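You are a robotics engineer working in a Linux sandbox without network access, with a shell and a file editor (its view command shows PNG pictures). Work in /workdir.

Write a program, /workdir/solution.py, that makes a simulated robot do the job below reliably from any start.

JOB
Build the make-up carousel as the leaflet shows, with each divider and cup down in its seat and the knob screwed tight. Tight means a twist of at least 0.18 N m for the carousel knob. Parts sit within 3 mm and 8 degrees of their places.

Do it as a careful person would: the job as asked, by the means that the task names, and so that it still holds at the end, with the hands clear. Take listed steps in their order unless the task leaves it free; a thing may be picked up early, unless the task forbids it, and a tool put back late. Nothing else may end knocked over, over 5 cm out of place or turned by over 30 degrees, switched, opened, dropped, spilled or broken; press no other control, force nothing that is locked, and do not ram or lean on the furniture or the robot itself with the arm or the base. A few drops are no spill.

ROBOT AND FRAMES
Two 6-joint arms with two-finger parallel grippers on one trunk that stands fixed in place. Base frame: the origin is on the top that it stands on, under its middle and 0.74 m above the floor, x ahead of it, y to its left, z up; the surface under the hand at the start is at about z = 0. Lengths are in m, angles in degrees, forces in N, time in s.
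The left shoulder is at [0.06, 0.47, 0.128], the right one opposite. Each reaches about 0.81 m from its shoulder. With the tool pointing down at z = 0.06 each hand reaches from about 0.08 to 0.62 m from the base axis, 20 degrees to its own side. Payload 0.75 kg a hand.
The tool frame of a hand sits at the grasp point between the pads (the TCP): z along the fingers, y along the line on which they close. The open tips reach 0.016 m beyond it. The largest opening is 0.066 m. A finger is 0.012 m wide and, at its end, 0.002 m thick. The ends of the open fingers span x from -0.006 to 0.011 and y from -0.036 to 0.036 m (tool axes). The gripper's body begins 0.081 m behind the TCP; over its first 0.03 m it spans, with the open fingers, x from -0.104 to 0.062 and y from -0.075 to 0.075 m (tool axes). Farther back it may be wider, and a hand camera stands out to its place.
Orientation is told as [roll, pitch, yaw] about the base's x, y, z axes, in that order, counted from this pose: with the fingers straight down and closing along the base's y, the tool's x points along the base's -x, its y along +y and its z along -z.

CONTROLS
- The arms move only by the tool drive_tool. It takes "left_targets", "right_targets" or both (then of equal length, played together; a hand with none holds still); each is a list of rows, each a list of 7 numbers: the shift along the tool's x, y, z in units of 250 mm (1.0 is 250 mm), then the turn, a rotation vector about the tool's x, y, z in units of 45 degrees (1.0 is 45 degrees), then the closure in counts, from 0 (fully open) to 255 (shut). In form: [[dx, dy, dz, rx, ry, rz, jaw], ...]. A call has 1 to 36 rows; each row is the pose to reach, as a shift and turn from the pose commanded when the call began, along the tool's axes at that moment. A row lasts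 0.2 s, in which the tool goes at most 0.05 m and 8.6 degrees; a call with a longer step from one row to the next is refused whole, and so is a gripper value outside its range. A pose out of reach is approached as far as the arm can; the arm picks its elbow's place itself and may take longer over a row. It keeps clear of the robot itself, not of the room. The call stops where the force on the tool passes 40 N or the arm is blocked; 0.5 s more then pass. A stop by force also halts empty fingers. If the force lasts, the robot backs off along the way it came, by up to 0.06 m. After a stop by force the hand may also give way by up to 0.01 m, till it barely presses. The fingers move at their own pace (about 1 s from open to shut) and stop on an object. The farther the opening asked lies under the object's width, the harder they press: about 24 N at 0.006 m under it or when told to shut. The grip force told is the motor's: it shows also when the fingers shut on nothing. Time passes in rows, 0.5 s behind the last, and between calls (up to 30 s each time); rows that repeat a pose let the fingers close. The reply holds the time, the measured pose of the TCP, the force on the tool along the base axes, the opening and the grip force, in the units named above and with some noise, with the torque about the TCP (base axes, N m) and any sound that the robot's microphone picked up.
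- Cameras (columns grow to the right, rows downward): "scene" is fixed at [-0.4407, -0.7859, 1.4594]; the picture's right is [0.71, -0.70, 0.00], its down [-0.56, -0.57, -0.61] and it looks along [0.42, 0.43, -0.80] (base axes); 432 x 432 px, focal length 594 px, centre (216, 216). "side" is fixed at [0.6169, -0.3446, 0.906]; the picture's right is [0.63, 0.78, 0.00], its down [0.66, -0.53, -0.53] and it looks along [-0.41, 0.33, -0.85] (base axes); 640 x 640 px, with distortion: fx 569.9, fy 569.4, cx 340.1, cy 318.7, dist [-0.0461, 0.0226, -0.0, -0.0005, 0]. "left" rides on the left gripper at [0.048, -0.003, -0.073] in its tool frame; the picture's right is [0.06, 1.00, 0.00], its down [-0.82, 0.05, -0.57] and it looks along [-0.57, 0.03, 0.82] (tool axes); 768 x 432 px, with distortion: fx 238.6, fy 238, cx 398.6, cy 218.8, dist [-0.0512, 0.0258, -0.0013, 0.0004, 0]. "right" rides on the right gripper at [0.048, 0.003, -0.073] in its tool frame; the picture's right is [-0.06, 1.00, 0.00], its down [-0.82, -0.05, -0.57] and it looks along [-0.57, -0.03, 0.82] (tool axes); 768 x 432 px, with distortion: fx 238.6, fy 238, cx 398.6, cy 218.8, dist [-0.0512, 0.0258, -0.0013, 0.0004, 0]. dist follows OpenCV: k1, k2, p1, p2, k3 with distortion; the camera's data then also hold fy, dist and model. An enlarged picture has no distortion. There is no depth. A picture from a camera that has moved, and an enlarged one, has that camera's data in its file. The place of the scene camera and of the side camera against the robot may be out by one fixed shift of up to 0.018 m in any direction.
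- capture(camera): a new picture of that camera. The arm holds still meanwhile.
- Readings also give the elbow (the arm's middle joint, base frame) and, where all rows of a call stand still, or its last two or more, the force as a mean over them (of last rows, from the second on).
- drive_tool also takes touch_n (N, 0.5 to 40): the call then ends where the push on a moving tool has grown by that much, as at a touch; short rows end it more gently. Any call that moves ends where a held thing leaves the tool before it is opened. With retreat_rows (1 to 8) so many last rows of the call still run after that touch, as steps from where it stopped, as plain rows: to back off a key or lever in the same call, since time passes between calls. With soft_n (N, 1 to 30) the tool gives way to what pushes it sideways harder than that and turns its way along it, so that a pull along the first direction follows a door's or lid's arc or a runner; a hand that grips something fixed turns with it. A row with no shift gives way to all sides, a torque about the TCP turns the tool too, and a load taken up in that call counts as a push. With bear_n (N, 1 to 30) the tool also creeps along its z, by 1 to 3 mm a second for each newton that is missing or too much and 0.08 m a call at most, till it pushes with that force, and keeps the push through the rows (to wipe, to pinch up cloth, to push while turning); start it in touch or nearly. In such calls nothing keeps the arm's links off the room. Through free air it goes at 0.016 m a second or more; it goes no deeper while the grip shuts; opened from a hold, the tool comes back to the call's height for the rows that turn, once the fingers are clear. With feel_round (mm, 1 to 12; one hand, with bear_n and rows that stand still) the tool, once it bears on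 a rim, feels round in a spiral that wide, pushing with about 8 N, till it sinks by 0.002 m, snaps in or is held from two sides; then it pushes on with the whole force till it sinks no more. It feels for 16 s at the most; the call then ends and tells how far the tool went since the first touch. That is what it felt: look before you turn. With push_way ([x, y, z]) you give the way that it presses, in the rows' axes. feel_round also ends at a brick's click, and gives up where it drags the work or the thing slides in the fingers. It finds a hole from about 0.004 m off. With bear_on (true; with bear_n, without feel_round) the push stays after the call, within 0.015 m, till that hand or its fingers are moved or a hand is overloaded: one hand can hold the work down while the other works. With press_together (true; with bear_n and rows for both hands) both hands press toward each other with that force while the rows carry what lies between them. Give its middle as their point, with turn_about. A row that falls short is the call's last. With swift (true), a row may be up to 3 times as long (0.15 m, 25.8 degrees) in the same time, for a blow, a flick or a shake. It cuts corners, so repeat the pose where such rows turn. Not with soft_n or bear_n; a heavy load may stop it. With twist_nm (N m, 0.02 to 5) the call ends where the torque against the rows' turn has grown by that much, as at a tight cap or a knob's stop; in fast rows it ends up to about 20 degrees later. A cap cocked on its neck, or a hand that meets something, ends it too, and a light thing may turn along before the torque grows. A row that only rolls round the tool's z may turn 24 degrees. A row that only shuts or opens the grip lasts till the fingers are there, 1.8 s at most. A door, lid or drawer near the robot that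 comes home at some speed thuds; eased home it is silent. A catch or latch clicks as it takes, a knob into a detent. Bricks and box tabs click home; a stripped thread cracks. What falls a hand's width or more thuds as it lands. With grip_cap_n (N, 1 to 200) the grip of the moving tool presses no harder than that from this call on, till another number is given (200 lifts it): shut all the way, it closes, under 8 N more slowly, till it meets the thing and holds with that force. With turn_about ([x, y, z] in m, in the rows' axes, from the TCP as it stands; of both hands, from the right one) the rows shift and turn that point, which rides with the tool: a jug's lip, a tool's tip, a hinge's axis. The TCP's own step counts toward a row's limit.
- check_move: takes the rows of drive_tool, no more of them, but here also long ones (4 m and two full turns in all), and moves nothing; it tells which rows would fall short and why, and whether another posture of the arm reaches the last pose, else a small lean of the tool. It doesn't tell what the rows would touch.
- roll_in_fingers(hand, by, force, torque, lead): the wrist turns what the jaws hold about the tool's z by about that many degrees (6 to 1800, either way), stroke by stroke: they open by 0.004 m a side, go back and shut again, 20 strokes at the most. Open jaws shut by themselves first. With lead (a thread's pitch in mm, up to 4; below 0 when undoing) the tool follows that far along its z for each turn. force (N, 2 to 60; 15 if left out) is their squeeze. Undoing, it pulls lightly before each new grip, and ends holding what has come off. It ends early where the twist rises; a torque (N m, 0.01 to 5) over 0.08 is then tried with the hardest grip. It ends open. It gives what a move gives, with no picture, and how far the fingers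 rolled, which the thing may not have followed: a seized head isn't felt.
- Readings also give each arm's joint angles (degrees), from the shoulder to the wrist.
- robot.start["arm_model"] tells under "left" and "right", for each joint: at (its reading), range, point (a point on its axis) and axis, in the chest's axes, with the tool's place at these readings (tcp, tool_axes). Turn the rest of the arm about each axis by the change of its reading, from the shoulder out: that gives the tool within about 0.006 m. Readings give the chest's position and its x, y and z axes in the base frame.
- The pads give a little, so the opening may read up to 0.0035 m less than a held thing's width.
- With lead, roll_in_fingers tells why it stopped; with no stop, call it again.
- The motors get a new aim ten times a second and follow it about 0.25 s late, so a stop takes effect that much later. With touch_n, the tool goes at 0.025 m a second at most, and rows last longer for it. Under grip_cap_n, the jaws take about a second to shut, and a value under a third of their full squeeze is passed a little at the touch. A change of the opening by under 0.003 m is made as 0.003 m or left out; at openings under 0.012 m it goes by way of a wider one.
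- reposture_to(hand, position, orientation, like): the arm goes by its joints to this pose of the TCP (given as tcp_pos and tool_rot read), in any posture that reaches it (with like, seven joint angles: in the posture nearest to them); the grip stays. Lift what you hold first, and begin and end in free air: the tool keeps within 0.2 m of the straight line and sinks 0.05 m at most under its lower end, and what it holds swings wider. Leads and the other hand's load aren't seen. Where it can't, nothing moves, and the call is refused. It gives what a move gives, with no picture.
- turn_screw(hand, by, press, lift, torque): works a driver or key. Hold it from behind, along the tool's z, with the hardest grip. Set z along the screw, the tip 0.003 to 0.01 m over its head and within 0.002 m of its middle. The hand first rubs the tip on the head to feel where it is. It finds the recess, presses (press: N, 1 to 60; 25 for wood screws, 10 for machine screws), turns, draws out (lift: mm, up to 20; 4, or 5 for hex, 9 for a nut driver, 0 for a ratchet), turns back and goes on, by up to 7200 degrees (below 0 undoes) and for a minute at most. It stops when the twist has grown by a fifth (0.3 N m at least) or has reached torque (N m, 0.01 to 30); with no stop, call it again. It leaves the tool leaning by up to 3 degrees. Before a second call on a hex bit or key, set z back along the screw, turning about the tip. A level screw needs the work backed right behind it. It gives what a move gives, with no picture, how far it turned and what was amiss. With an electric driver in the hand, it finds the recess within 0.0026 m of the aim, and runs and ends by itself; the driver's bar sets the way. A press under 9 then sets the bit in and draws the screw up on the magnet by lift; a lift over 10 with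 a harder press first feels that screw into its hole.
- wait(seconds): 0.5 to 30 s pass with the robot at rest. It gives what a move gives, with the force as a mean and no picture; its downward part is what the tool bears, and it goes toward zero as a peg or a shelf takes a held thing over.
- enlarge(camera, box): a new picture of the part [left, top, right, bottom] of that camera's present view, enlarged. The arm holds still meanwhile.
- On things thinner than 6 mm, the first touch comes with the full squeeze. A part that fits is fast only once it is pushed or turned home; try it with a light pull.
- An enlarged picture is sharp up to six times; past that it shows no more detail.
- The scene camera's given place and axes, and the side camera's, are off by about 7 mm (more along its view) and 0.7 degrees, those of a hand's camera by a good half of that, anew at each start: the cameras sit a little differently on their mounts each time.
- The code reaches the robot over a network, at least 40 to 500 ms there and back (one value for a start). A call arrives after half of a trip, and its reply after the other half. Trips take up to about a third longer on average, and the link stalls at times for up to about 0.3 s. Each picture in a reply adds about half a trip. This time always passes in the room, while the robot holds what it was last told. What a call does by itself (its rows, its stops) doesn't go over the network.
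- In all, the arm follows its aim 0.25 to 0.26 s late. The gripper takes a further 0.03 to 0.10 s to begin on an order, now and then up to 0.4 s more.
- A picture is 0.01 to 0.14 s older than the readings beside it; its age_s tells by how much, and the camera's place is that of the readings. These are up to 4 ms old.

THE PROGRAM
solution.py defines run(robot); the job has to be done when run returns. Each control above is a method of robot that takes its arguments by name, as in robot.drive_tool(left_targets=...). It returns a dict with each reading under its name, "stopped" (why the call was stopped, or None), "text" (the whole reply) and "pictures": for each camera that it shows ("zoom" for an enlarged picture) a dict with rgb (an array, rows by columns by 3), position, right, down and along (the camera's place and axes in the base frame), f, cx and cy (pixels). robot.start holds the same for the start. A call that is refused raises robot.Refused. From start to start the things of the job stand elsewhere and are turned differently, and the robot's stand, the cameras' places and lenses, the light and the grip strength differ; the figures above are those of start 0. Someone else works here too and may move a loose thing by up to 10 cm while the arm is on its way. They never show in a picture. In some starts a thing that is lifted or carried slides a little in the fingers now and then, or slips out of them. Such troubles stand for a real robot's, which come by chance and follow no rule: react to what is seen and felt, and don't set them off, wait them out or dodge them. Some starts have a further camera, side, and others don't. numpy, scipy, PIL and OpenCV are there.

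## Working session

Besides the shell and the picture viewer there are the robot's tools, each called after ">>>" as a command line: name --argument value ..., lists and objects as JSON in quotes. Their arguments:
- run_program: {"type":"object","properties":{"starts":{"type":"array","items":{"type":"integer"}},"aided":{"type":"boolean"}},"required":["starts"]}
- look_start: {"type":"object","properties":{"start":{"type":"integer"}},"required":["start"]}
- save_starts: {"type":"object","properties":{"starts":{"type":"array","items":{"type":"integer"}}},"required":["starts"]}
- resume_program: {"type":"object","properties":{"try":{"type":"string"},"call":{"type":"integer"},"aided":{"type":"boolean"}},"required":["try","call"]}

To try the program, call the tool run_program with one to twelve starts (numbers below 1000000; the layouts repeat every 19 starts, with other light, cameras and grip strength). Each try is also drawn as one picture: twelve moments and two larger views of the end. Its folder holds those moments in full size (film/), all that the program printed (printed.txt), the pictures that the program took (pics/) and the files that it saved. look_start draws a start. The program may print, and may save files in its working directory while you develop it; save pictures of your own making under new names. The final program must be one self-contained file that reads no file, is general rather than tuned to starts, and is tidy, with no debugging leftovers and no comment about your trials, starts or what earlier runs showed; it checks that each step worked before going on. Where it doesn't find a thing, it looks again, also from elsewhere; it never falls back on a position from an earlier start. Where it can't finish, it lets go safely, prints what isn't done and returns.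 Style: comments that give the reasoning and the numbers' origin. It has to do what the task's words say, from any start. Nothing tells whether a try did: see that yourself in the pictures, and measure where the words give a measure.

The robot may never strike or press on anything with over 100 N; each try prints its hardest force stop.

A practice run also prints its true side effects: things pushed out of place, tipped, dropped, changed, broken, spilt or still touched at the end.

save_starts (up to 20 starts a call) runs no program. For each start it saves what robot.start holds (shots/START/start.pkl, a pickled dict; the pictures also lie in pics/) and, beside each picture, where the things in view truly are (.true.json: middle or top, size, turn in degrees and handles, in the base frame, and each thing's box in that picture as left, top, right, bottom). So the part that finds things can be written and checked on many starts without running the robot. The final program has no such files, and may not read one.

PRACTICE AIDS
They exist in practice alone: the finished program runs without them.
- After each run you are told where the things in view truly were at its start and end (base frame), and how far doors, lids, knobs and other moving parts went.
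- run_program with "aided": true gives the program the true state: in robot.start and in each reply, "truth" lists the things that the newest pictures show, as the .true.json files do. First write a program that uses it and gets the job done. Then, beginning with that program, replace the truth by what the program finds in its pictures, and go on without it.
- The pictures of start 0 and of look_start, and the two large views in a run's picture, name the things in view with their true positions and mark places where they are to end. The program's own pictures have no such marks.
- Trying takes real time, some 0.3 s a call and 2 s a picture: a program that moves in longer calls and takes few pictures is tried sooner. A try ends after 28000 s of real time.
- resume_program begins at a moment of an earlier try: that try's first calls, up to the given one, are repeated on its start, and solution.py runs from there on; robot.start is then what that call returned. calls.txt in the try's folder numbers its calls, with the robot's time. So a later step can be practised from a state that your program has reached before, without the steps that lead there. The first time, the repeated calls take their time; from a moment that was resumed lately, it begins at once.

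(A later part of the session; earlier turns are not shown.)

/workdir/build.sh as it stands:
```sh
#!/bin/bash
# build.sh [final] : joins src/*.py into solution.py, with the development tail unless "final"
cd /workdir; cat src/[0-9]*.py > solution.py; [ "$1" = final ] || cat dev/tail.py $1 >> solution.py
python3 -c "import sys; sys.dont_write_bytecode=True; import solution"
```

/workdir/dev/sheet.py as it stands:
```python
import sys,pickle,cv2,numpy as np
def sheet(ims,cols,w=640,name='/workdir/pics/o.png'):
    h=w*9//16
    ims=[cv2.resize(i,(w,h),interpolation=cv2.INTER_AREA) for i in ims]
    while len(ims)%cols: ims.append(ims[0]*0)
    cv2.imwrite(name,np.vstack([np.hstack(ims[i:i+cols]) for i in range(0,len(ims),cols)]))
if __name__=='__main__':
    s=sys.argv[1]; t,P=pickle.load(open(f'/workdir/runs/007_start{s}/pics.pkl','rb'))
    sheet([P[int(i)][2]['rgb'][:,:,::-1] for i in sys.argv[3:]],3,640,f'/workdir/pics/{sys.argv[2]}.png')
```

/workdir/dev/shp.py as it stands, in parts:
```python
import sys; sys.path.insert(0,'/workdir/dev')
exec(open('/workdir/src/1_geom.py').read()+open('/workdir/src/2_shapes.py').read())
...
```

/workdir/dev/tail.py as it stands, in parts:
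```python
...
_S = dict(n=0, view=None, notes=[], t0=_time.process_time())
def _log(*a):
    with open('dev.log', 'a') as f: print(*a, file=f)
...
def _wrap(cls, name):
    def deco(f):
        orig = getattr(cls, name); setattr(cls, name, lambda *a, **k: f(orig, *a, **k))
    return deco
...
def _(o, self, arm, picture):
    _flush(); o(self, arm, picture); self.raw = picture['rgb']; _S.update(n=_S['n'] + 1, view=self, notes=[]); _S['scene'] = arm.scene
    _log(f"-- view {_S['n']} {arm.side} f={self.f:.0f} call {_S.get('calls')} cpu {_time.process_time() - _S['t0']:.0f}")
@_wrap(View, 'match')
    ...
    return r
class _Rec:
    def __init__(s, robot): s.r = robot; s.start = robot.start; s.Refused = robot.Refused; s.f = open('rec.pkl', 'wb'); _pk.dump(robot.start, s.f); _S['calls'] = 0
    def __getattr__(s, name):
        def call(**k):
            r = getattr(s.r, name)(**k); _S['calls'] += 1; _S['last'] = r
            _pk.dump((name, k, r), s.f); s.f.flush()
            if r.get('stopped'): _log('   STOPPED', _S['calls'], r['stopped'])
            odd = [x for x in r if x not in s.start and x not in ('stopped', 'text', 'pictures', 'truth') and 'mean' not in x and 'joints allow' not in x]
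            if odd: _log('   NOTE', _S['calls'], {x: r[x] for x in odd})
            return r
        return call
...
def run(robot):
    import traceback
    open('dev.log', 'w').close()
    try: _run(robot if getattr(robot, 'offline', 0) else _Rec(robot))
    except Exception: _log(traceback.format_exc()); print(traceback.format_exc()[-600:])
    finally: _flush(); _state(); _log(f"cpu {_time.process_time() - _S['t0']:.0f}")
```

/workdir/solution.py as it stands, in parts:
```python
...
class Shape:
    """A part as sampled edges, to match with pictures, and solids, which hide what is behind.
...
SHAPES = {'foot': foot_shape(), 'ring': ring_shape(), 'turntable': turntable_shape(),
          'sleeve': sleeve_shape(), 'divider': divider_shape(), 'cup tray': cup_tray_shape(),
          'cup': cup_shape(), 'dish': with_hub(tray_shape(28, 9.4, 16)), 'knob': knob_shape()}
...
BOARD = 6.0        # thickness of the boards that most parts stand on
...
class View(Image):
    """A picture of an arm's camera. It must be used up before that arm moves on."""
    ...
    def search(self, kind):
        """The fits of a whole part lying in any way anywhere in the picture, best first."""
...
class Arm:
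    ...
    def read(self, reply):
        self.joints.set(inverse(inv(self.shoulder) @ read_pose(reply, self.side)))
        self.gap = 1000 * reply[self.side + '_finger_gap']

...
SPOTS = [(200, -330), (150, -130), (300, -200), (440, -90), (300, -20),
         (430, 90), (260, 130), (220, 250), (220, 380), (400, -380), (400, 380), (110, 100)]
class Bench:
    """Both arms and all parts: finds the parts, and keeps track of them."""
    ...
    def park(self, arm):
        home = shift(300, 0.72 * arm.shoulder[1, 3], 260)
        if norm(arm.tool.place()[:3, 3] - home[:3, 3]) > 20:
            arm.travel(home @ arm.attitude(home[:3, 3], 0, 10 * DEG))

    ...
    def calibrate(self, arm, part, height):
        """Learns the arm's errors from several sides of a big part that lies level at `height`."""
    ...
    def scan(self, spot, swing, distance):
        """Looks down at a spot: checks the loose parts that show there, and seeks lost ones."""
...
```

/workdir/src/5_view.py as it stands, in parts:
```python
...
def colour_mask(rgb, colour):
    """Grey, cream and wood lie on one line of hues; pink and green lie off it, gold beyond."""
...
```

```bash
cd /workdir && sed -i 's/; print(traceback.format_exc()\[-600:\])//' dev/tail.py && python3 dev/chk.py 011; grep -h NOTE runs/011*/dev.log | cut -c1-400; grep -h -B3 LOSE runs/011_start[35]/dev.log | cut -c1-120 | head -50; grep "search divider" runs/011_start3/dev.log | head -30;  grep "search sleeve" runs/011_start5/dev.log | head -30
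```

```text
0 views 34 lost 5 cpu 39 off [-5.   2.4 -0.3] ['divider@[228. 326.] err [-0. -0.  7.] lean 0/0', 'sleeve@[ 248. -364.] err [-169. -216.   -6.] lean 67/0'] 
1 views 30 lost 4 cpu 42 off [-6.  -1.  -0.7] ['divider@[ 187. -214.] err [ -42. -485.  -17.] lean 9/0', 'divider@[226. 321.] err [-0.  1.  7.] lean 1/0', 'sleeve@[ 45. 469.] err [-270.  509.    2.] lean 71/0'] TB
3 views 43 lost 9 cpu 53 off [-2.8 -1.8 -0.5] ['divider missing'] TB
4 views 45 lost 12 cpu 54 off [  4.2 -10.4  -0.4] ['turntable@[370. 236.] err [8. 0. 0.] lean 0/0', 'cup@[ 198. -329.] err [-5.  3.  0.] lean 0/0', 'divider@[  69. -506.] err [-126. -716.  -47.] lean 91/0', 'divider@[ 176. -314.] err [ -20. -524.  -46.] lean 87/0', 'divider@[500. 118.] err [305. -93.  15.] lean 4/0', 'divider@[316. 116.] err [121. -94. -23.] lean 9/0', 'ring@[226. 115.] err [ 5.  2. -1.] lean 15/15'] TB
5 views 45 lost 13 cpu 59 off [-4.6 -3.1 -0.6] ['sleeve missing', 'cup@[  73. -292.] err [-5.  1. -0.] lean 0/0', 'divider@[232. 273.] err [0. 0. 6.] lean 4/0', 'divider@[240. 424.] err [ 3.  2. -6.] lean 3/0'] TB
6 views 34 lost 3 cpu 44 off [-1.5  6.2 -0.6] [] 
   match cup 0.91 n=122 d [0.09 0.49 0.23 0.31 0.06 3.28] sd [ 0.58  0.6   0.92  0.38  0.38 10.01]
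   match cup 0.92 n=185 d [ 0.07  0.   -0.17  0.07 -0.02  1.17] sd [ 0.5   0.53  0.8   0.38  0.39 10.01]
   match divider 0.27 n=96 d [ 0.31  0.7   5.34  0.23  1.14 -0.  ] sd [7.05 0.54 4.9  0.42 9.32 0.4 ]
   LOSE divider [ 126. -196.   22.]
--
   search divider 0.65 [ 127. -173.   25.] lean 7 cov 1.00 col 0.99
-- view 28 right f=469 call None cpu 32
   match cup 0.40 n=178 d [ 0.13  1.08 -1.15  0.05 -0.29 -0.97] sd [ 0.66  0.65  0.95  0.39  0.39 10.01]
   LOSE cup [ 149. -361.   25.]
--
   match cup 0.89 n=134 d [ 0.15  0.37 -0.43  0.12 -0.24  1.38] sd [ 0.58  0.58  0.8   0.37  0.37 10.01]
   match cup 0.88 n=174 d [ 0.02  0.05 -0.23 -0.17 -0.33  1.94] sd [ 0.47  0.48  0.69  0.35  0.36 10.01]
   match divider 0.29 n=80 d [ 0.49 -0.09  2.17 -0.13 -1.02  0.02] sd [5.97 0.5  4.71 0.4  6.82 0.39]
   LOSE divider [ 132. -240.   39.]
--
   match cup 0.92 n=182 d [-0.11 -0.01 -0.32  0.09  0.2   3.88] sd [ 0.6   0.62  0.7   0.36  0.36 10.01]
   match cup 0.87 n=198 d [ 0.07 -0.09  0.05 -0.1   0.11  9.44] sd [ 0.47  0.48  0.61  0.35  0.35 10.01]
   match divider 0.25 n=80 d [ 2.42  0.61 13.14  0.22 -0.59 -0.02] sd [7.01 0.49 4.92 0.42 9.08 0.41]
   LOSE divider [ 126. -173.   14.]
--
-- view 35 right f=487 call None cpu 42
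   match cup 0.88 n=109 d [ 0.13  0.14 -0.14  0.27 -0.03 -0.01] sd [0.6  0.57 0.62 0.34 0.34 0.52]
   match divider 0.37 n=96 d [ 6.45  0.71 15.65 -0.21  0.82 -0.11] sd [5.8  0.52 4.68 0.43 7.62 0.41]
   LOSE divider [ 243. -338.   29.]
--
   match cup 0.91 n=150 d [-0.06 -0.16 -0.12 -0.09 -0.09 -0.  ] sd [0.58 0.57 0.61 0.35 0.34 0.99]
   match cup 0.86 n=116 d [ 0.16  0.39 -0.43  0.27 -0.06  0.  ] sd [0.53 0.49 0.59 0.33 0.33 0.49]
   match divider 0.44 n=80 d [-14.34  -1.15 -17.97   1.37  -6.49   0.26] sd [5.99 0.48 4.87 0.41 8.35 0.4 ]
   LOSE divider [ 132. -294.   22.]
--
   match cup 0.89 n=163 d [ 0.17  0.08 -0.22 -0.25 -0.15 -0.  ] sd [0.59 0.6  0.59 0.33 0.33 0.52]
   match cup 0.88 n=172 d [ 0.02  0.11 -0.26 -0.05 -0.17  0.  ] sd [0.48 0.46 0.54 0.33 0.33 0.49]
   match divider 0.21 n=96 d [-0.47  0.37 -3.99  0.11  1.72 -0.06] sd [6.3  0.49 4.91 0.41 8.47 0.4 ]
   LOSE divider [ 135. -235.   47.]
--
   match cup 0.93 n=148 d [ 0.15  0.05 -0.35  0.05  0.03  0.  ] sd [0.57 0.58 0.57 0.33 0.33 0.52]
   match cup 0.90 n=182 d [-0.08 -0.1  -0.15 -0.03  0.01  0.01] sd [0.46 0.45 0.53 0.32 0.32 0.49]
   match divider 0.32 n=96 d [-1.03 -0.04 -6.2   0.19 -1.28  0.12] sd [7.41 0.47 4.93 0.4  9.36 0.39]
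   LOSE divider [ 129. -210.   28.]
--
   match cup 0.91 n=172 d [ 0.15  0.21 -0.13  0.12 -0.09 -1.63] sd [ 0.5   0.48  0.62  0.34  0.34 10.01]
   match cup 0.87 n=161 d [ 0.03  0.01 -0.2  -0.15 -0.1  -0.  ] sd [0.44 0.43 0.51 0.32 0.32 0.49]
   match divider 0.25 n=80 d [-1.41  0.17 -1.51  0.03  1.37 -0.15] sd [5.4  0.47 4.77 0.39 6.26 0.39]
   LOSE divider [ 130. -247.   47.]
--
   match divider 0.86 n=96 d [-1.48 -0.66 -1.94 -1.06  0.29  0.06] sd [0.9  0.74 1.86 0.4  0.53 0.41]
   match divider 0.60 n=69 d [ 0.47 -0.07  2.92 -0.46  0.54  0.14] sd [0.66 0.63 1.75 0.42 0.6  0.46]
   match divider 0.28 n=95 d [-0.69  0.03 -8.59  0.17  0.06  0.35] sd [0.53 0.54 3.9  0.41 0.46 0.46]
   LOSE divider [214. 315.  40.]
   match divider 0.20 n=96 d [ -0.25   1.16 -11.35   0.01   0.31  -0.05] sd [1.19 0.51 5.03 0.39 1.77 0.39]
   search divider 0.64 [ 127. -195.   22.] lean 0 cov 1.00 col 0.99
   search divider 0.63 [ 127. -208.   20.] lean 2 cov 1.00 col 0.99
   search divider 0.62 [ 126. -168.   17.] lean 0 cov 0.87 col 0.97
   search divider 0.50 [ 131. -322.   23.] lean 5 cov 0.91 col 0.94
   search divider 0.59 [  7. -50.  32.] lean 0 cov 1.00 col 0.99
   search divider 0.50 [ 194. -161.   16.] lean 4 cov 0.73 col 0.68
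   search divider 0.57 [465. -49.  54.] lean 5 cov 0.96 col 0.65
   search divider 0.56 [504. -31.  25.] lean 82 cov 0.74 col 0.56
   search divider 0.56 [ 456. -126.   15.] lean 93 cov 1.00 col 0.83
   search divider 0.55 [457. -50.  41.] lean 11 cov 1.00 col 0.99
   search divider 0.53 [ 457. -145.   15.] lean 86 cov 1.00 col 0.84
   search divider 0.52 [ 498. -160.    3.] lean 93 cov 1.00 col 0.62
   search divider 0.52 [486. -41.  22.] lean 98 cov 0.97 col 0.67
   search divider 0.51 [507. -30.  10.] lean 94 cov 0.79 col 0.54
   search divider 0.51 [473. -45.  45.] lean 5 cov 0.99 col 0.58
   search divider 0.55 [492. -45.   8.] lean 92 cov 0.70 col 0.86
   search divider 0.63 [507.  97. -19.] lean 79 cov 1.00 col 0.83
   search divider 0.56 [508. 158.  16.] lean 89 cov 1.00 col 0.79
   search divider 0.56 [495. 161.  -4.] lean 83 cov 1.00 col 0.73
   search divider 0.56 [507. 129.  35.] lean 2 cov 0.96 col 0.99
   search divider 0.54 [495. 100.   6.] lean 95 cov 1.00 col 0.89
   search divider 0.53 [462. 101.  41.] lean 1 cov 1.00 col 0.75
   search divider 0.51 [487.  97.  21.] lean 78 cov 1.00 col 0.84
   search divider 0.84 [188. 225.  32.] lean 2 cov 1.00 col 0.83
   search divider 0.77 [189. 275.  34.] lean 0 cov 1.00 col 0.92
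   search divider 0.72 [179. 326.  26.] lean 4 cov 0.68 col 0.99
   search divider 0.65 [173. 295.  29.] lean 91 cov 0.86 col 0.82
   search divider 0.63 [171. 296.   9.] lean 91 cov 0.85 col 0.81
   search divider 0.60 [139. 200.  21.] lean 6 cov 1.00 col 0.99
   search divider 0.59 [138. 255.  17.] lean 6 cov 1.00 col 0.99
   search sleeve 0.63 [ 350. -362.   26.] lean 66 cov 0.61 col 0.94
   search sleeve 0.60 [ 196. -281.   18.] lean 80 cov 1.00 col 0.96
   search sleeve 0.60 [ 190. -270.   13.] lean 70 cov 1.00 col 0.99
   search sleeve 0.60 [ 188. -279.   27.] lean 70 cov 1.00 col 0.99
   search sleeve 0.55 [ 195. -233.   20.] lean 80 cov 0.98 col 0.99
   search sleeve 0.66 [ 506. -478.   25.] lean 67 cov 0.81 col 0.97
   search sleeve 0.57 [ 358. -273.   16.] lean 68 cov 0.98 col 0.58
   search sleeve 0.56 [ 343. -277.   26.] lean 68 cov 1.00 col 0.77
   search sleeve 0.52 [ 334. -269.   15.] lean 67 cov 1.00 col 0.92
   search sleeve 0.52 [ 515. -561.   17.] lean 67 cov 1.00 col 0.99
   search sleeve 0.51 [ 462. -564.   22.] lean 90 cov 1.00 col 0.99
   search sleeve 0.51 [ 467. -571.   14.] lean 90 cov 1.00 col 0.99
   search sleeve 0.50 [ 440. -343.   17.] lean 67 cov 1.00 col 0.99
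   search sleeve 0.63 [  63. -260.   16.] lean 66 cov 0.83 col 0.94
   search sleeve 0.60 [  73. -266.   29.] lean 66 cov 0.87 col 0.79
   search sleeve 0.59 [  40. -260.   22.] lean 66 cov 0.84 col 0.92
   search sleeve 0.56 [  82. -264.   21.] lean 66 cov 0.93 col 0.95
   search sleeve 0.55 [  82. -258.    9.] lean 66 cov 0.93 col 0.97
   search sleeve 0.53 [ 311. -212.   15.] lean 67 cov 1.00 col 0.81
   search sleeve 0.81 [ 283. -160.   22.] lean 1 cov 0.81 col 0.96
   search sleeve 0.58 [ 277. -171.   35.] lean 6 cov 0.77 col 0.99
   search sleeve 0.55 [ 293. -193.   15.] lean 67 cov 1.00 col 0.89
   search sleeve 0.55 [  56. -250.   27.] lean 66 cov 0.90 col 0.97
   search sleeve 0.52 [  85. -256.   28.] lean 66 cov 0.97 col 0.99
   search sleeve 0.51 [  78. -249.   14.] lean 66 cov 0.98 col 0.99
   search sleeve 0.51 [ 295. -166.    8.] lean 90 cov 0.94 col 0.85
   search sleeve 0.69 [ 201. -285.   10.] lean 93 cov 1.00 col 0.99
   search sleeve 0.66 [  68. -267.    9.] lean 66 cov 0.71 col 0.75
   search sleeve 0.65 [ 196. -287.   29.] lean 66 cov 1.00 col 0.99
   search sleeve 0.63 [ 345. -277.   10.] lean 65 cov 1.00 col 0.61
```

```bash
cd /workdir && cat > dev/sv.py <<'E'
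# sv.py COLS W run:n run:n ... : sheet of overlays
import sys,cv2,glob
sys.path.insert(0,'/workdir/dev'); from sheet import sheet
ims=[]
for a in sys.argv[3:]:
    r,ns=a.split(':')
    for n in ns.split(','): ims.append(cv2.imread(f'/workdir/runs/{r.replace("/","_start")}/v/{int(n):03d}.jpg'))
sheet(ims,int(sys.argv[1]),int(sys.argv[2]))
E
python3 dev/sv.py 3 600 011/5:17,18,21,24 011/4:17,24,25 011/3:24,25; python3 - <<'E'
import pickle
for r in '011_start1','011_start4':
    f=open(f'/workdir/runs/{r}/rec.pkl','rb'); pickle.load(f)
    while 1:
        try: c=pickle.load(f)
        except EOFError: break
    print(c[0],[k for k in c[2] if 'reach' in k or 'joints' in k], c[2]['text'][-900:])
E
```

```text
Traceback (most recent call last):
  File "<stdin>", line 3, in <module>
FileNotFoundError: [Errno 2] No such file or directory: '/workdir/runs/011_start1/rec.pkl'
```

View /workdir/pics/o.png

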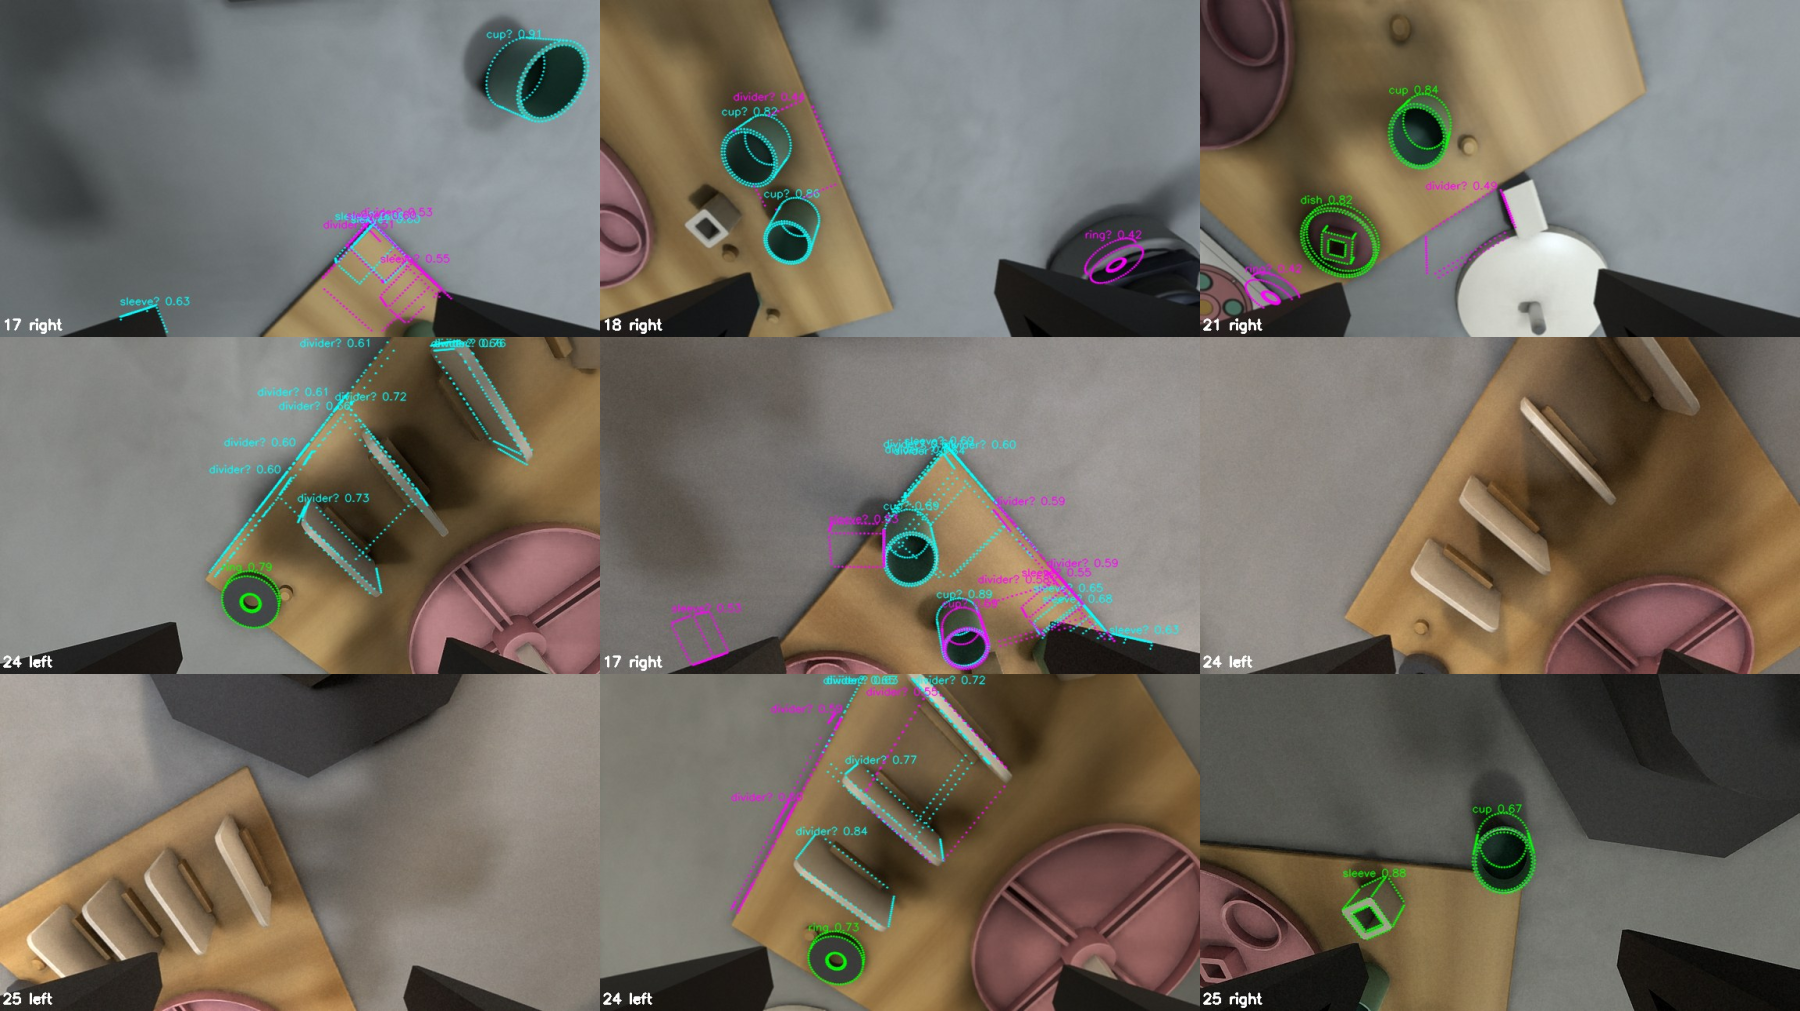

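```bash
cd /workdir && ls runs/011_start1 runs/010_start0; ls -la runs/010_start0/*.pkl; ls runs/011_start1/pics | head -12; ls runs/011_start1/pics | wc -l; tail -3 runs/011_start1/calls.txt | cut -c1-700; cat runs/011_start1/pics/$(ls runs/011_start1/pics | grep zoom.json | head -1); du -sh runs; df -h /workdir | tail -1
```

```text
runs/010_start0:
calls.txt
dev.log
film
film.png
pics
printed.txt
solution.py
v

runs/011_start1:
calls.txt
dev.log
film
film.png
pics
printed.txt
solution.py
v
000_left.json
000_left.png
000_right.json
000_right.png
000_scene.json
000_scene.png
000_side.json
000_side.png
006_zoom.json
006_zoom.png
008_zoom.json
008_zoom.png
68
78 301.8 s enlarge
79 311.7 s drive_tool
80 317.5 s drive_tool
{"position": [0.218, 0.3629, 0.3575], "right": [0.5144, 0.8574, -0.0148], "down": [0.5477, -0.3151, 0.775], "along": [0.6598, -0.4068, -0.6317], "f": 299.0, "cx": 385.2, "cy": 280.8, "age_s": 0.024}609M	runs
/dev/vda        252G  2.1G   80G   3% /ls: cannot access 'runs/010_start0/*.pkl': No such file or directory
```

```bash
cd /workdir && ls -la runs/007_start2/*.pkl; python3 - <<'E'
p='dev/tail.py'; s=open(p).read()
s=s.replace("""class _Rec:
    def __init__(s, robot): s.r = robot; s.start = robot.start; s.Refused = robot.Refused; s.f = open('rec.pkl', 'wb'); _pk.dump(robot.start, s.f); _S['calls'] = 0""","""import io as _io, zlib as _zl
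def _dumps(obj):
    class P(_pk.Pickler):
        def persistent_id(s, o):
            if isinstance(o, Shape): return ('shape', next(k for k, v in SHAPES.items() if v is o))
            if o is _S.get('robot'): return ('robot', 0)
            if isinstance(o, type) and globals().get(o.__name__) is o and o.__module__ == Shape.__module__: return ('class', o.__name__)
            if isinstance(o, np.ndarray) and o.ndim == 3 and o.dtype == np.uint8: return ('none', 0)
    b = _io.BytesIO(); P(b).dump(obj); return _zl.compress(b.getvalue(), 1)
def _loads(data, robot=None):
    class U(_pk.Unpickler):
        def persistent_load(s, p): return {'shape': lambda: SHAPES[p[1]], 'robot': lambda: robot, 'class': lambda: globals()[p[1]], 'none': lambda: None}[p[0]]()
    return U(_io.BytesIO(_zl.decompress(data))).load()
def _snap(name):
    _os.makedirs('s', exist_ok=True); open(f's/{name}.pkl', 'wb').write(_dumps((_S['calls'], _S['bench'])))
@_wrap(Bench, '__init__')
def _(o, self, robot):
    _S['bench'] = self; _S['robot'] = robot; o(self, robot)
class _Rec:
    def __init__(s, robot): s.r = robot; s.start = robot.start; s.Refused = robot.Refused; s.f = open('rec.txt', 'w'); _S['calls'] = 0""")
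s=s.replace("""            _pk.dump((name, k, r), s.f); s.f.flush()
""","""            if name != 'enlarge': print(repr((_S['calls'], name, {x: v for x, v in k.items() if 'targets' not in x}, {x: v for x, v in r.items() if x not in ('pictures', 'text', 'truth') and 'chest' not in x and 'elbow' not in x})), file=s.f, flush=True)
""")
s=s.replace("""and 'mean' not in x and 'joints allow' not in x]""","""and 'mean' not in x]""")
s=s.replace("""    _log(f"-- view {_S['n']} {arm.side}""","""    if 'calls' in _S: _snap(f"{_S['n']:03d}")
    _log(f"-- view {_S['n']} {arm.side}""")
s=s.replace("""    try: _run(robot if getattr(robot, 'offline', 0) else _Rec(robot))""","""    try: _run(_Rec(robot))""")
open(p,'w').write(s)
E
cat > dev/off.py <<'E'
# offline access to the views of a run:  bench, view = load('012/5', 21)
import sys,json,cv2,numpy as np
sys.dont_write_bytecode=True; sys.path.insert(0,'/workdir'); import solution as S
from solution import *
S._log=lambda *a:None; S._flush=lambda:None
def load(run,n):
    import re
    d=f'/workdir/runs/{run.replace("/","_start")}'
    calls,bench=S._loads(open(f'{d}/s/{n:03d}.pkl','rb').read())
    side=re.search(rf'-- view {n} (\w+)',open(d+'/dev.log').read())[1]
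    pic=json.load(open(f'{d}/pics/{calls:03d}_zoom.json')); pic['rgb']=cv2.imread(f'{d}/pics/{calls:03d}_zoom.png')[:,:,::-1].copy()
    return bench,View(getattr(bench,side),pic)
E
cat > dev/x_survey.py <<'E'

def _run(robot):
    bench = Bench(robot)
    bench.park(bench.right)
    bench.calibrate(bench.left, bench.turntable, BOARD)
    bench.park(bench.left)
    bench.calibrate(bench.right, bench.tray, BOARD)
    d = bench.discover; bench.discover = lambda view, kind: d(view, kind) if kind == 'foot' else 0
    for x, y in SPOTS: bench.scan(np.array([x, y, 0]), 0, 300)
    _snap('end')
E
./build.sh dev/x_survey.py
```

```text
-rw-r--r-- 1 agent agent 47286604 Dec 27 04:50 runs/007_start2/pics.pkl
```

>>> run_program --starts '[24,23,28,25,8,12,15]'

```text
start 24: the program ran to its end; ended at 180 s after 46 calls; force stops 0; side effects: none; picture: runs/012_start24/film.png
truly, at the start (base frame, m): carousel foot middle [0.322, 0.08, 0.026], turned -90.0 degrees; glide ring middle [0.217, 0.195, 0.011], turned 85.0 degrees; turntable tray middle [0.392, 0.309, 0.079], turned -92.0 degrees; carousel divider middle [0.242, 0.425, 0.035], turned -2.0 degrees; carousel divider middle [0.24, 0.375, 0.035], turned -2.0 degrees; carousel divider middle [0.238, 0.326, 0.035], turned -2.0 degrees; carousel divider middle [0.236, 0.276, 0.035], turned -2.0 degrees; carousel sleeve middle [0.29, 0.001, 0.017], turned 80.0 degrees; cup tray middle [0.408, -0.207, 0.016], turned -90.0 degrees; brush cup middle [0.319, -0.08, 0.029], turned -19.0 degrees; brush cup middle [0.235, -0.133, 0.029], turned -79.0 degrees; brush cup middle [0.23, -0.189, 0.029], turned -90.0 degrees; brush cup middle [0.082, -0.29, 0.023], turned -127.0 degrees; carousel sleeve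 middle [0.289, -0.157, 0.023], turned -76.0 degrees; ring dish middle [0.423, -0.051, 0.014], turned -48.0 degrees; carousel knob middle [0.454, 0.082, 0.016], turned 98.0 degrees
truly, at the end (base frame, m): carousel foot middle [0.322, 0.08, 0.026], turned -90.0 degrees; glide ring middle [0.217, 0.195, 0.011], turned 85.0 degrees; turntable tray middle [0.392, 0.309, 0.079], turned -92.0 degrees; carousel divider middle [0.242, 0.425, 0.035], turned -2.0 degrees; carousel divider middle [0.24, 0.375, 0.035], turned -2.0 degrees; carousel divider middle [0.238, 0.326, 0.035], turned -2.0 degrees; carousel divider middle [0.236, 0.276, 0.035], turned -2.0 degrees; carousel sleeve middle [0.29, 0.001, 0.017], turned 80.0 degrees; cup tray middle [0.408, -0.207, 0.016], turned -90.0 degrees; brush cup middle [0.319, -0.08, 0.029], turned -19.0 degrees; brush cup middle [0.235, -0.133, 0.029], turned -79.0 degrees; brush cup middle [0.23, -0.189, 0.029], turned -90.0 degrees; brush cup middle [0.082, -0.29, 0.023], turned -127.0 degrees; carousel sleeve middle [0.289, -0.157, 0.023], turned -76.0 degrees; ring dish middle [0.423, -0.051, 0.014], turned -48.0 degrees; carousel knob middle [0.454, 0.082, 0.016], turned 98.0 degrees

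start 23: the program ran to its end; ended at 183 s after 46 calls; force stops 0; side effects: none; picture: runs/012_start23/film.png
truly, at the start (base frame, m): carousel foot middle [0.343, 0.031, 0.026], turned 177.0 degrees; glide ring middle [0.217, 0.123, 0.01], turned -87.0 degrees; turntable tray middle [0.358, 0.246, 0.079], turned 178.0 degrees; carousel divider middle [0.19, 0.371, 0.035], turned 0.0 degrees; carousel divider middle [0.19, 0.321, 0.035], turned 0.0 degrees; carousel divider middle [0.191, 0.271, 0.035], turned 0.0 degrees; carousel divider middle [0.191, 0.221, 0.035], turned 0.0 degrees; carousel sleeve middle [0.253, -0.103, 0.023], turned -89.0 degrees; cup tray middle [0.362, -0.253, 0.016], turned -89.0 degrees; brush cup middle [0.181, -0.102, 0.029], turned -89.0 degrees; brush cup middle [0.182, -0.17, 0.029], turned -89.0 degrees; brush cup middle [0.216, -0.25, 0.029], turned 152.0 degrees; brush cup middle [0.199, -0.321, 0.029], turned 78.0 degrees; carousel sleeve middle [0.23, -0.198, 0.023], turned -121.0 degrees; ring dish middle [0.406, -0.097, 0.014], turned 12.0 degrees; carousel knob middle [0.328, -0.111, 0.022], turned 91.0 degrees
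truly, at the end (base frame, m): carousel foot middle [0.343, 0.031, 0.026], turned 177.0 degrees; glide ring middle [0.217, 0.123, 0.01], turned -87.0 degrees; turntable tray middle [0.358, 0.246, 0.079], turned 178.0 degrees; carousel divider middle [0.19, 0.371, 0.035], turned 0.0 degrees; carousel divider middle [0.19, 0.321, 0.035], turned 0.0 degrees; carousel divider middle [0.191, 0.271, 0.035], turned 0.0 degrees; carousel divider middle [0.191, 0.221, 0.035], turned 0.0 degrees; carousel sleeve middle [0.253, -0.103, 0.023], turned -89.0 degrees; cup tray middle [0.362, -0.253, 0.016], turned -89.0 degrees; brush cup middle [0.181, -0.102, 0.029], turned -89.0 degrees; brush cup middle [0.182, -0.17, 0.029], turned -89.0 degrees; brush cup middle [0.216, -0.25, 0.029], turned 152.0 degrees; brush cup middle [0.199, -0.321, 0.029], turned 78.0 degrees; carousel sleeve middle [0.23, -0.198, 0.023], turned -121.0 degrees; ring dish middle [0.406, -0.097, 0.014], turned 12.0 degrees; carousel knob middle [0.328, -0.111, 0.022], turned 91.0 degrees

start 28: the program ran to its end; ended at 192 s after 48 calls; force stops 0; side effects: none; picture: runs/012_start28/film.png
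truly, at the start (base frame, m): carousel foot middle [0.322, 0.03, 0.026], turned -90.0 degrees; glide ring middle [0.255, 0.142, 0.011], turned -98.0 degrees; turntable tray middle [0.377, 0.267, 0.079], turned -87.0 degrees; carousel divider middle [0.217, 0.369, 0.035], turned 3.0 degrees; carousel divider middle [0.219, 0.319, 0.035], turned 3.0 degrees; carousel divider middle [0.222, 0.269, 0.035], turned 3.0 degrees; carousel divider middle [0.225, 0.219, 0.035], turned 3.0 degrees; carousel sleeve middle [0.156, -0.186, 0.011], turned 85.0 degrees; cup tray middle [0.408, -0.257, 0.016], turned -90.0 degrees; brush cup middle [0.195, -0.074, 0.029], turned -46.0 degrees; brush cup middle [0.236, -0.176, 0.029], turned -128.0 degrees; brush cup middle [0.302, -0.253, 0.029], turned -95.0 degrees; brush cup middle [0.183, -0.347, 0.026], turned 49.0 degrees; carousel sleeve middle [0.326, -0.157, 0.023], turned -6.0 degrees; ring dish middle [0.445, 0.01, 0.008], turned 77.0 degrees; carousel knob middle [0.483, -0.087, 0.022], turned -2.0 degrees
truly, at the end (base frame, m): carousel foot middle [0.322, 0.03, 0.026], turned -90.0 degrees; glide ring middle [0.255, 0.142, 0.011], turned -98.0 degrees; turntable tray middle [0.386, 0.22, 0.079], turned -87.0 degrees; carousel divider middle [0.217, 0.369, 0.035], turned 3.0 degrees; carousel divider middle [0.219, 0.319, 0.035], turned 3.0 degrees; carousel divider middle [0.222, 0.269, 0.035], turned 3.0 degrees; carousel divider middle [0.225, 0.219, 0.035], turned 3.0 degrees; carousel sleeve middle [0.156, -0.186, 0.011], turned 85.0 degrees; cup tray middle [0.408, -0.257, 0.016], turned -90.0 degrees; brush cup middle [0.195, -0.074, 0.029], turned -46.0 degrees; brush cup middle [0.236, -0.176, 0.029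], turned -128.0 degrees; brush cup middle [0.302, -0.253, 0.029], turned -95.0 degrees; brush cup middle [0.183, -0.347, 0.026], turned 49.0 degrees; carousel sleeve middle [0.326, -0.157, 0.023], turned -6.0 degrees; ring dish middle [0.445, 0.01, 0.008], turned 77.0 degrees; carousel knob middle [0.483, -0.087, 0.022], turned -2.0 degrees

start 25: the program ran to its end; ended at 195 s after 46 calls; force stops 0; side effects: none; picture: runs/012_start25/film.png
truly, at the start (base frame, m): carousel foot middle [0.315, -0.016, 0.026], turned -92.0 degrees; glide ring middle [0.282, 0.094, 0.011], turned 179.0 degrees; turntable tray middle [0.397, 0.215, 0.079], turned -90.0 degrees; carousel divider middle [0.242, 0.325, 0.035], turned 0.0 degrees; carousel divider middle [0.242, 0.275, 0.035], turned 0.0 degrees; carousel divider middle [0.242, 0.225, 0.035], turned 0.0 degrees; carousel divider middle [0.242, 0.175, 0.035], turned 0.0 degrees; carousel sleeve middle [0.333, -0.185, 0.023], turned 89.0 degrees; cup tray middle [0.408, -0.307, 0.016], turned -90.0 degrees; brush cup middle [0.205, -0.137, 0.029], turned 35.0 degrees; brush cup middle [0.23, -0.221, 0.029], turned -90.0 degrees; brush cup middle [0.281, -0.281, 0.029], turned -17.0 degrees; brush cup middle [0.153, -0.281, 0.023], turned -21.0 degrees; carousel sleeve middle [0.224, -0.316, 0.023], turned 84.0 degrees; ring dish middle [0.44, -0.024, 0.008], turned -48.0 degrees; carousel knob middle [0.44, -0.094, 0.014], turned 38.0 degrees
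truly, at the end (base frame, m): carousel foot middle [0.315, -0.016, 0.026], turned -92.0 degrees; glide ring middle [0.282, 0.094, 0.011], turned 179.0 degrees; turntable tray middle [0.397, 0.215, 0.079], turned -90.0 degrees; carousel divider middle [0.242, 0.325, 0.035], turned 0.0 degrees; carousel divider middle [0.242, 0.275, 0.035], turned 0.0 degrees; carousel divider middle [0.242, 0.225, 0.035], turned 0.0 degrees; carousel divider middle [0.242, 0.175, 0.035], turned 0.0 degrees; carousel sleeve middle [0.333, -0.185, 0.023], turned 89.0 degrees; cup tray middle [0.408, -0.307, 0.016], turned -90.0 degrees; brush cup middle [0.205, -0.137, 0.029], turned 35.0 degrees; brush cup middle [0.23, -0.221, 0.029], turned -90.0 degrees; brush cup middle [0.281, -0.281, 0.029], turned -17.0 degrees; brush cup middle [0.153, -0.281, 0.023], turned -21.0 degrees; carousel sleeve middle [0.224, -0.316, 0.023], turned 84.0 degrees; ring dish middle [0.44, -0.024, 0.008], turned -48.0 degrees; carousel knob middle [0.44, -0.094, 0.014], turned 38.0 degrees

start 8: the program ran to its end; ended at 199 s after 49 calls; force stops 0; side effects: none; picture: runs/012_start8/film.png
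truly, at the start (base frame, m): carousel foot middle [0.258, 0.036, 0.026], turned 103.0 degrees; glide ring middle [0.192, 0.165, 0.011], turned -90.0 degrees; turntable tray middle [0.331, 0.314, 0.079], turned 85.0 degrees; carousel divider middle [0.192, 0.375, 0.035], turned 0.0 degrees; carousel divider middle [0.192, 0.325, 0.035], turned 0.0 degrees; carousel divider middle [0.192, 0.275, 0.035], turned 0.0 degrees; carousel divider middle [0.192, 0.225, 0.035], turned 0.0 degrees; carousel sleeve middle [0.129, -0.168, 0.02], turned 130.0 degrees; cup tray middle [0.358, -0.257, 0.016], turned -90.0 degrees; brush cup middle [0.152, -0.098, 0.029], turned 110.0 degrees; brush cup middle [0.18, -0.171, 0.029], turned -90.0 degrees; brush cup middle [0.18, -0.239, 0.029], turned -90.0 degrees; brush cup middle [0.124, -0.334, 0.026], turned -105.0 degrees; carousel sleeve middle [0.227, -0.264, 0.023], turned -142.0 degrees; ring dish middle [0.397, -0.054, 0.012], turned -7.0 degrees; carousel knob middle [0.387, -0.125, 0.022], turned -168.0 degrees
truly, at the end (base frame, m): carousel foot middle [0.258, 0.036, 0.026], turned 103.0 degrees; glide ring middle [0.192, 0.165, 0.011], turned -90.0 degrees; turntable tray middle [0.331, 0.314, 0.079], turned 85.0 degrees; carousel divider middle [0.192, 0.375, 0.035], turned 0.0 degrees; carousel divider middle [0.192, 0.325, 0.035], turned 0.0 degrees; carousel divider middle [0.192, 0.275, 0.035], turned 0.0 degrees; carousel divider middle [0.192, 0.225, 0.035], turned 0.0 degrees; carousel sleeve middle [0.129, -0.168, 0.02], turned 130.0 degrees; cup tray middle [0.358, -0.257, 0.016], turned -90.0 degrees; brush cup middle [0.152, -0.098, 0.029], turned 110.0 degrees; brush cup middle [0.18, -0.171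, 0.029], turned -90.0 degrees; brush cup middle [0.18, -0.239, 0.029], turned -90.0 degrees; brush cup middle [0.124, -0.334, 0.026], turned -105.0 degrees; carousel sleeve middle [0.227, -0.264, 0.023], turned -142.0 degrees; ring dish middle [0.397, -0.054, 0.012], turned -7.0 degrees; carousel knob middle [0.387, -0.125, 0.022], turned -168.0 degrees

start 12: the program ran to its end; ended at 200 s after 48 calls; force stops 0; side effects: none; picture: runs/012_start12/film.png
truly, at the start (base frame, m): carousel foot middle [0.335, 0.076, 0.026], turned -74.0 degrees; glide ring middle [0.199, 0.18, 0.01], turned 95.0 degrees; turntable tray middle [0.397, 0.319, 0.079], turned -88.0 degrees; carousel divider middle [0.239, 0.425, 0.035], turned 2.0 degrees; carousel divider middle [0.24, 0.375, 0.035], turned 2.0 degrees; carousel divider middle [0.242, 0.325, 0.035], turned 2.0 degrees; carousel divider middle [0.243, 0.275, 0.035], turned 2.0 degrees; carousel sleeve middle [0.317, -0.087, 0.023], turned -111.0 degrees; cup tray middle [0.408, -0.207, 0.016], turned -90.0 degrees; brush cup middle [0.2, -0.007, 0.026], turned -178.0 degrees; brush cup middle [0.23, -0.132, 0.029], turned -179.0 degrees; brush cup middle [0.252, -0.186, 0.029], turned 28.0 degrees; brush cup middle [0.1, -0.295, 0.023], turned 44.0 degrees; carousel sleeve middle [0.302, -0.125, 0.023], turned -90.0 degrees; ring dish middle [0.458, -0.077, 0.014], turned -126.0 degrees; carousel knob middle [0.459, 0.046, 0.016], turned -56.0 degrees
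truly, at the end (base frame, m): carousel foot middle [0.335, 0.076, 0.026], turned -74.0 degrees; glide ring middle [0.199, 0.18, 0.01], turned 95.0 degrees; turntable tray middle [0.397, 0.319, 0.079], turned -88.0 degrees; carousel divider middle [0.239, 0.425, 0.035], turned 2.0 degrees; carousel divider middle [0.24, 0.375, 0.035], turned 2.0 degrees; carousel divider middle [0.242, 0.325, 0.035], turned 2.0 degrees; carousel divider middle [0.243, 0.275, 0.035], turned 2.0 degrees; carousel sleeve middle [0.317, -0.087, 0.023], turned -111.0 degrees; cup tray middle [0.408, -0.207, 0.016], turned -90.0 degrees; brush cup middle [0.2, -0.007, 0.026], turned -178.0 degrees; brush cup middle [0.23, -0.132, 0.029], turned -179.0 degrees; brush cup middle [0.252, -0.186, 0.029], turned 28.0 degrees; brush cup middle [0.1, -0.295, 0.023], turned 44.0 degrees; carousel sleeve middle [0.302, -0.125, 0.023], turned -90.0 degrees; ring dish middle [0.458, -0.077, 0.014], turned -126.0 degrees; carousel knob middle [0.459, 0.046, 0.016], turned -56.0 degrees

start 15: the program ran to its end; ended at 180 s after 47 calls; force stops 0; side effects: none; picture: runs/012_start15/film.png
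truly, at the start (base frame, m): carousel foot middle [0.32, 0.068, 0.026], turned -90.0 degrees; glide ring middle [0.224, 0.187, 0.011], turned 0.0 degrees; turntable tray middle [0.406, 0.28, 0.079], turned -85.0 degrees; carousel divider middle [0.237, 0.421, 0.035], turned 1.0 degrees; carousel divider middle [0.238, 0.371, 0.035], turned 1.0 degrees; carousel divider middle [0.238, 0.321, 0.035], turned 1.0 degrees; carousel divider middle [0.239, 0.271, 0.035], turned 1.0 degrees; carousel sleeve middle [0.275, -0.043, 0.023], turned 66.0 degrees; cup tray middle [0.408, -0.207, 0.016], turned -90.0 degrees; brush cup middle [0.194, -0.063, 0.029], turned 93.0 degrees; brush cup middle [0.23, -0.121, 0.029], turned -90.0 degrees; brush cup middle [0.253, -0.184, 0.029], turned -111.0 degrees; brush cup middle [0.2, -0.188, 0.029], turned -66.0 degrees; carousel sleeve middle [0.305, -0.104, 0.023], turned -154.0 degrees; ring dish middle [0.448, -0.021, 0.014], turned 71.0 degrees; carousel knob middle [0.422, 0.124, 0.016], turned -12.0 degrees
truly, at the end (base frame, m): carousel foot middle [0.32, 0.068, 0.026], turned -90.0 degrees; glide ring middle [0.224, 0.187, 0.011], turned 0.0 degrees; turntable tray middle [0.406, 0.28, 0.079], turned -85.0 degrees; carousel divider middle [0.237, 0.421, 0.035], turned 1.0 degrees; carousel divider middle [0.238, 0.371, 0.035], turned 1.0 degrees; carousel divider middle [0.238, 0.321, 0.035], turned 1.0 degrees; carousel divider middle [0.239, 0.271, 0.035], turned 1.0 degrees; carousel sleeve middle [0.275, -0.043, 0.023], turned 66.0 degrees; cup tray middle [0.408, -0.207, 0.016], turned -90.0 degrees; brush cup middle [0.194, -0.063, 0.029], turned 93.0 degrees; brush cup middle [0.23, -0.121, 0.029], turned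 -90.0 degrees; brush cup middle [0.253, -0.184, 0.029], turned -111.0 degrees; brush cup middle [0.2, -0.188, 0.029], turned -66.0 degrees; carousel sleeve middle [0.305, -0.104, 0.023], turned -154.0 degrees; ring dish middle [0.448, -0.021, 0.014], turned 71.0 degrees; carousel knob middle [0.422, 0.124, 0.016], turned -12.0 degrees
```

```bash
cd /workdir; grep -n -A2 "view [1-9] " runs/012_start28/dev.log | grep -v '^--$' | cut -c1-150 | head -24; ls runs/012_start28/s | head -3; ls runs/012_start28/pics | grep png | head -8 | tr '\n' ' '; du -sh runs/012_start28/s; grep -h NOTE runs/012*/dev.log | cut -c1-300 | head
```

```text
4:-- view 1 left f=299 call 3 cpu 0
5-   search turntable 0.91 [375. 277.  82.] lean 2 cov 1.00 col 0.77
6-   NOTE 4 {"left joints allow a turn about the tool's z of": [170.0, -170.0]}
8:-- view 2 left f=582 call 5 cpu 1
9-   match turntable 0.90 n=881 d [-0.23 -0.17  1.16  0.01 -0.03 -0.06] sd [2.6  0.88 1.65 0.61 0.62 0.35]
10-   NOTE 6 {"left joints allow a turn about the tool's z of": [240.0, -100.0]}
13:-- view 3 left f=471 call 8 cpu 1
14-   match turntable 0.90 n=821 d [-1.8   1.23 -1.87  0.18 -0.4  -0.12] sd [4.33 4.23 1.77 0.61 0.6  0.41]
15-   NOTE 9 {"left joints allow a turn about the tool's z of": [160.0, -180.0]}
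18:-- view 4 left f=562 call 11 cpu 1
19-   match turntable 0.87 n=823 d [-0.03 -0.13  0.01 -0.02 -0.01  0.01] sd [1.25 1.19 0.75 0.37 0.37 0.34]
20-   NOTE 12 {"left joints allow a turn about the tool's z of": [90.0, -250.0]}
22:-- view 5 left f=456 call 13 cpu 1
23-   match turntable 0.18 n=843 d [-0.34 -3.46  5.36 -0.09  0.31  0.21] sd [1.28 1.02 1.15 0.38 0.38 0.36]
24-   NOTE 14 {"left joints allow a turn about the tool's z of": [170.0, -170.0]}
28:-- view 6 left f=599 call 17 cpu 2
29-   match turntable 0.12 n=874 d [-0.01 -0.49  0.29 -0.49 -0.04 -0.23] sd [0.91 0.98 0.68 0.35 0.36 0.32]
30-   NOTE 18 {"left joints allow a turn about the tool's z of": [220.0, -130.0]}
32:-- view 7 left f=455 call 19 cpu 2
33-   match turntable 0.16 n=838 d [ 0.15  0.28 -0.28  0.1  -0.1   0.27] sd [0.81 1.17 1.15 0.35 0.38 0.35]
34-   NOTE 20 {"left joints allow a turn about the tool's z of": [140.0, -200.0]}
37:-- view 8 left f=496 call 22 cpu 2
38-   match turntable 0.12 n=846 d [ 0.05  0.2  -0.19  0.17  0.03 -0.05] sd [1.01 0.86 0.73 0.36 0.36 0.33]
39-   NOTE 23 {"left joints allow a turn about the tool's z of": [150.0, -200.0]}
001.pkl
002.pkl
003.pkl
000_left.png 000_right.png 000_scene.png 000_side.png 005_zoom.png 007_zoom.png 011_zoom.png 016_zoom.png 248K	runs/012_start28/s
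   NOTE 1 {"right joints allow a turn about the tool's z of": [170.0, -170.0]}
   NOTE 2 {"right joints allow a turn about the tool's z of": [170.0, -170.0]}
   NOTE 3 {"left joints allow a turn about the tool's z of": [170.0, -170.0]}
   NOTE 4 {'1.25 times; it has an f, cx and cy of its own': ''}
   NOTE 5 {"left joints allow a turn about the tool's z of": [170.0, -170.0]}
   NOTE 6 {'2.38 times; it has an f, cx and cy of its own': ''}
   NOTE 7 {"left joints allow a turn about the tool's z of": [240.0, -100.0]}
   NOTE 8 {"left joints allow a turn about the tool's z of": [240.0, -100.0]}
   NOTE 9 {'1.98 times; it has an f, cx and cy of its own': ''}
   NOTE 10 {"left joints allow a turn about the tool's z of": [160.0, -180.0]}
```

```bash
cd /workdir && head -12 runs/012_start28/calls.txt | tr '\n' ';'; ls runs/012_start28/pics | grep -c zoom.png; grep -c -- "-- view" runs/012_start28/dev.log
sed -i "s/and 'mean' not in x\]/and 'mean' not in x and 'joints allow' not in x and 'cy of its own' not in x]/" dev/tail.py
python3 - <<'E'
p='/workdir/dev/off.py'; s=open(p).read()
s=s.replace("    pic=json.load(open(f'{d}/pics/{calls:03d}_zoom.json')); pic['rgb']=cv2.imread(f'{d}/pics/{calls:03d}_zoom.png')[:,:,::-1].copy()",
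"    import glob; f=sorted(glob.glob(d+'/pics/*_zoom.png'),key=lambda f:int(f.split('/')[-1].split('_')[0]))[n-1]\n    pic=json.load(open(f[:-3]+'json')); pic['rgb']=cv2.imread(f)[:,:,::-1].copy()")
open(p,'w').write(s)
E
cat > dev/t20.py <<'E'
from off import *
from sheet import sheet
ims=[]
for run,n in (('012/24',21),('012/24',24),('012/23',24),('012/28',18),('012/8',18),('012/25',20)):
    b,v=load(run,n); ims.append(v.raw[:,:,::-1])
    blue=v.rgb[...,2]; bg=cv2.medianBlur(blue.astype(np.uint8),151).astype(np.float32)
    m=colour_mask(v.rgb,'cream'); r=np.clip((blue/(bg+3)-1)*400,0,255)
    ims.append(np.dstack([m*100,r*m,r*m]).astype(np.uint8))
sheet(ims,4,480)
E
cd dev; python3 t20.py
```

```text
1 6.3 s drive_tool;2 12.7 s drive_tool;3 12.9 s enlarge;4 17.2 s drive_tool;5 17.5 s enlarge;6 25.8 s drive_tool;7 26.8 s drive_tool;8 27.0 s enlarge;9 35.3 s drive_tool;10 41.3 s drive_tool;11 41.5 s enlarge;12 46.6 s drive_tool;17
16Traceback (most recent call last):
  File "/workdir/dev/t20.py", line 5, in <module>
    b,v=load(run,n); ims.append(v.raw[:,:,::-1])
        ~~~~^^^^^^^
  File "/workdir/dev/off.py", line 9, in load
    calls,bench=S._loads(open(f'{d}/s/{n:03d}.pkl','rb').read())
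                         ~~~~^^^^^^^^^^^^^^^^^^^^^^^^^^^
FileNotFoundError: [Errno 2] No such file or directory: '/workdir/runs/012_start24/s/021.pkl'
```

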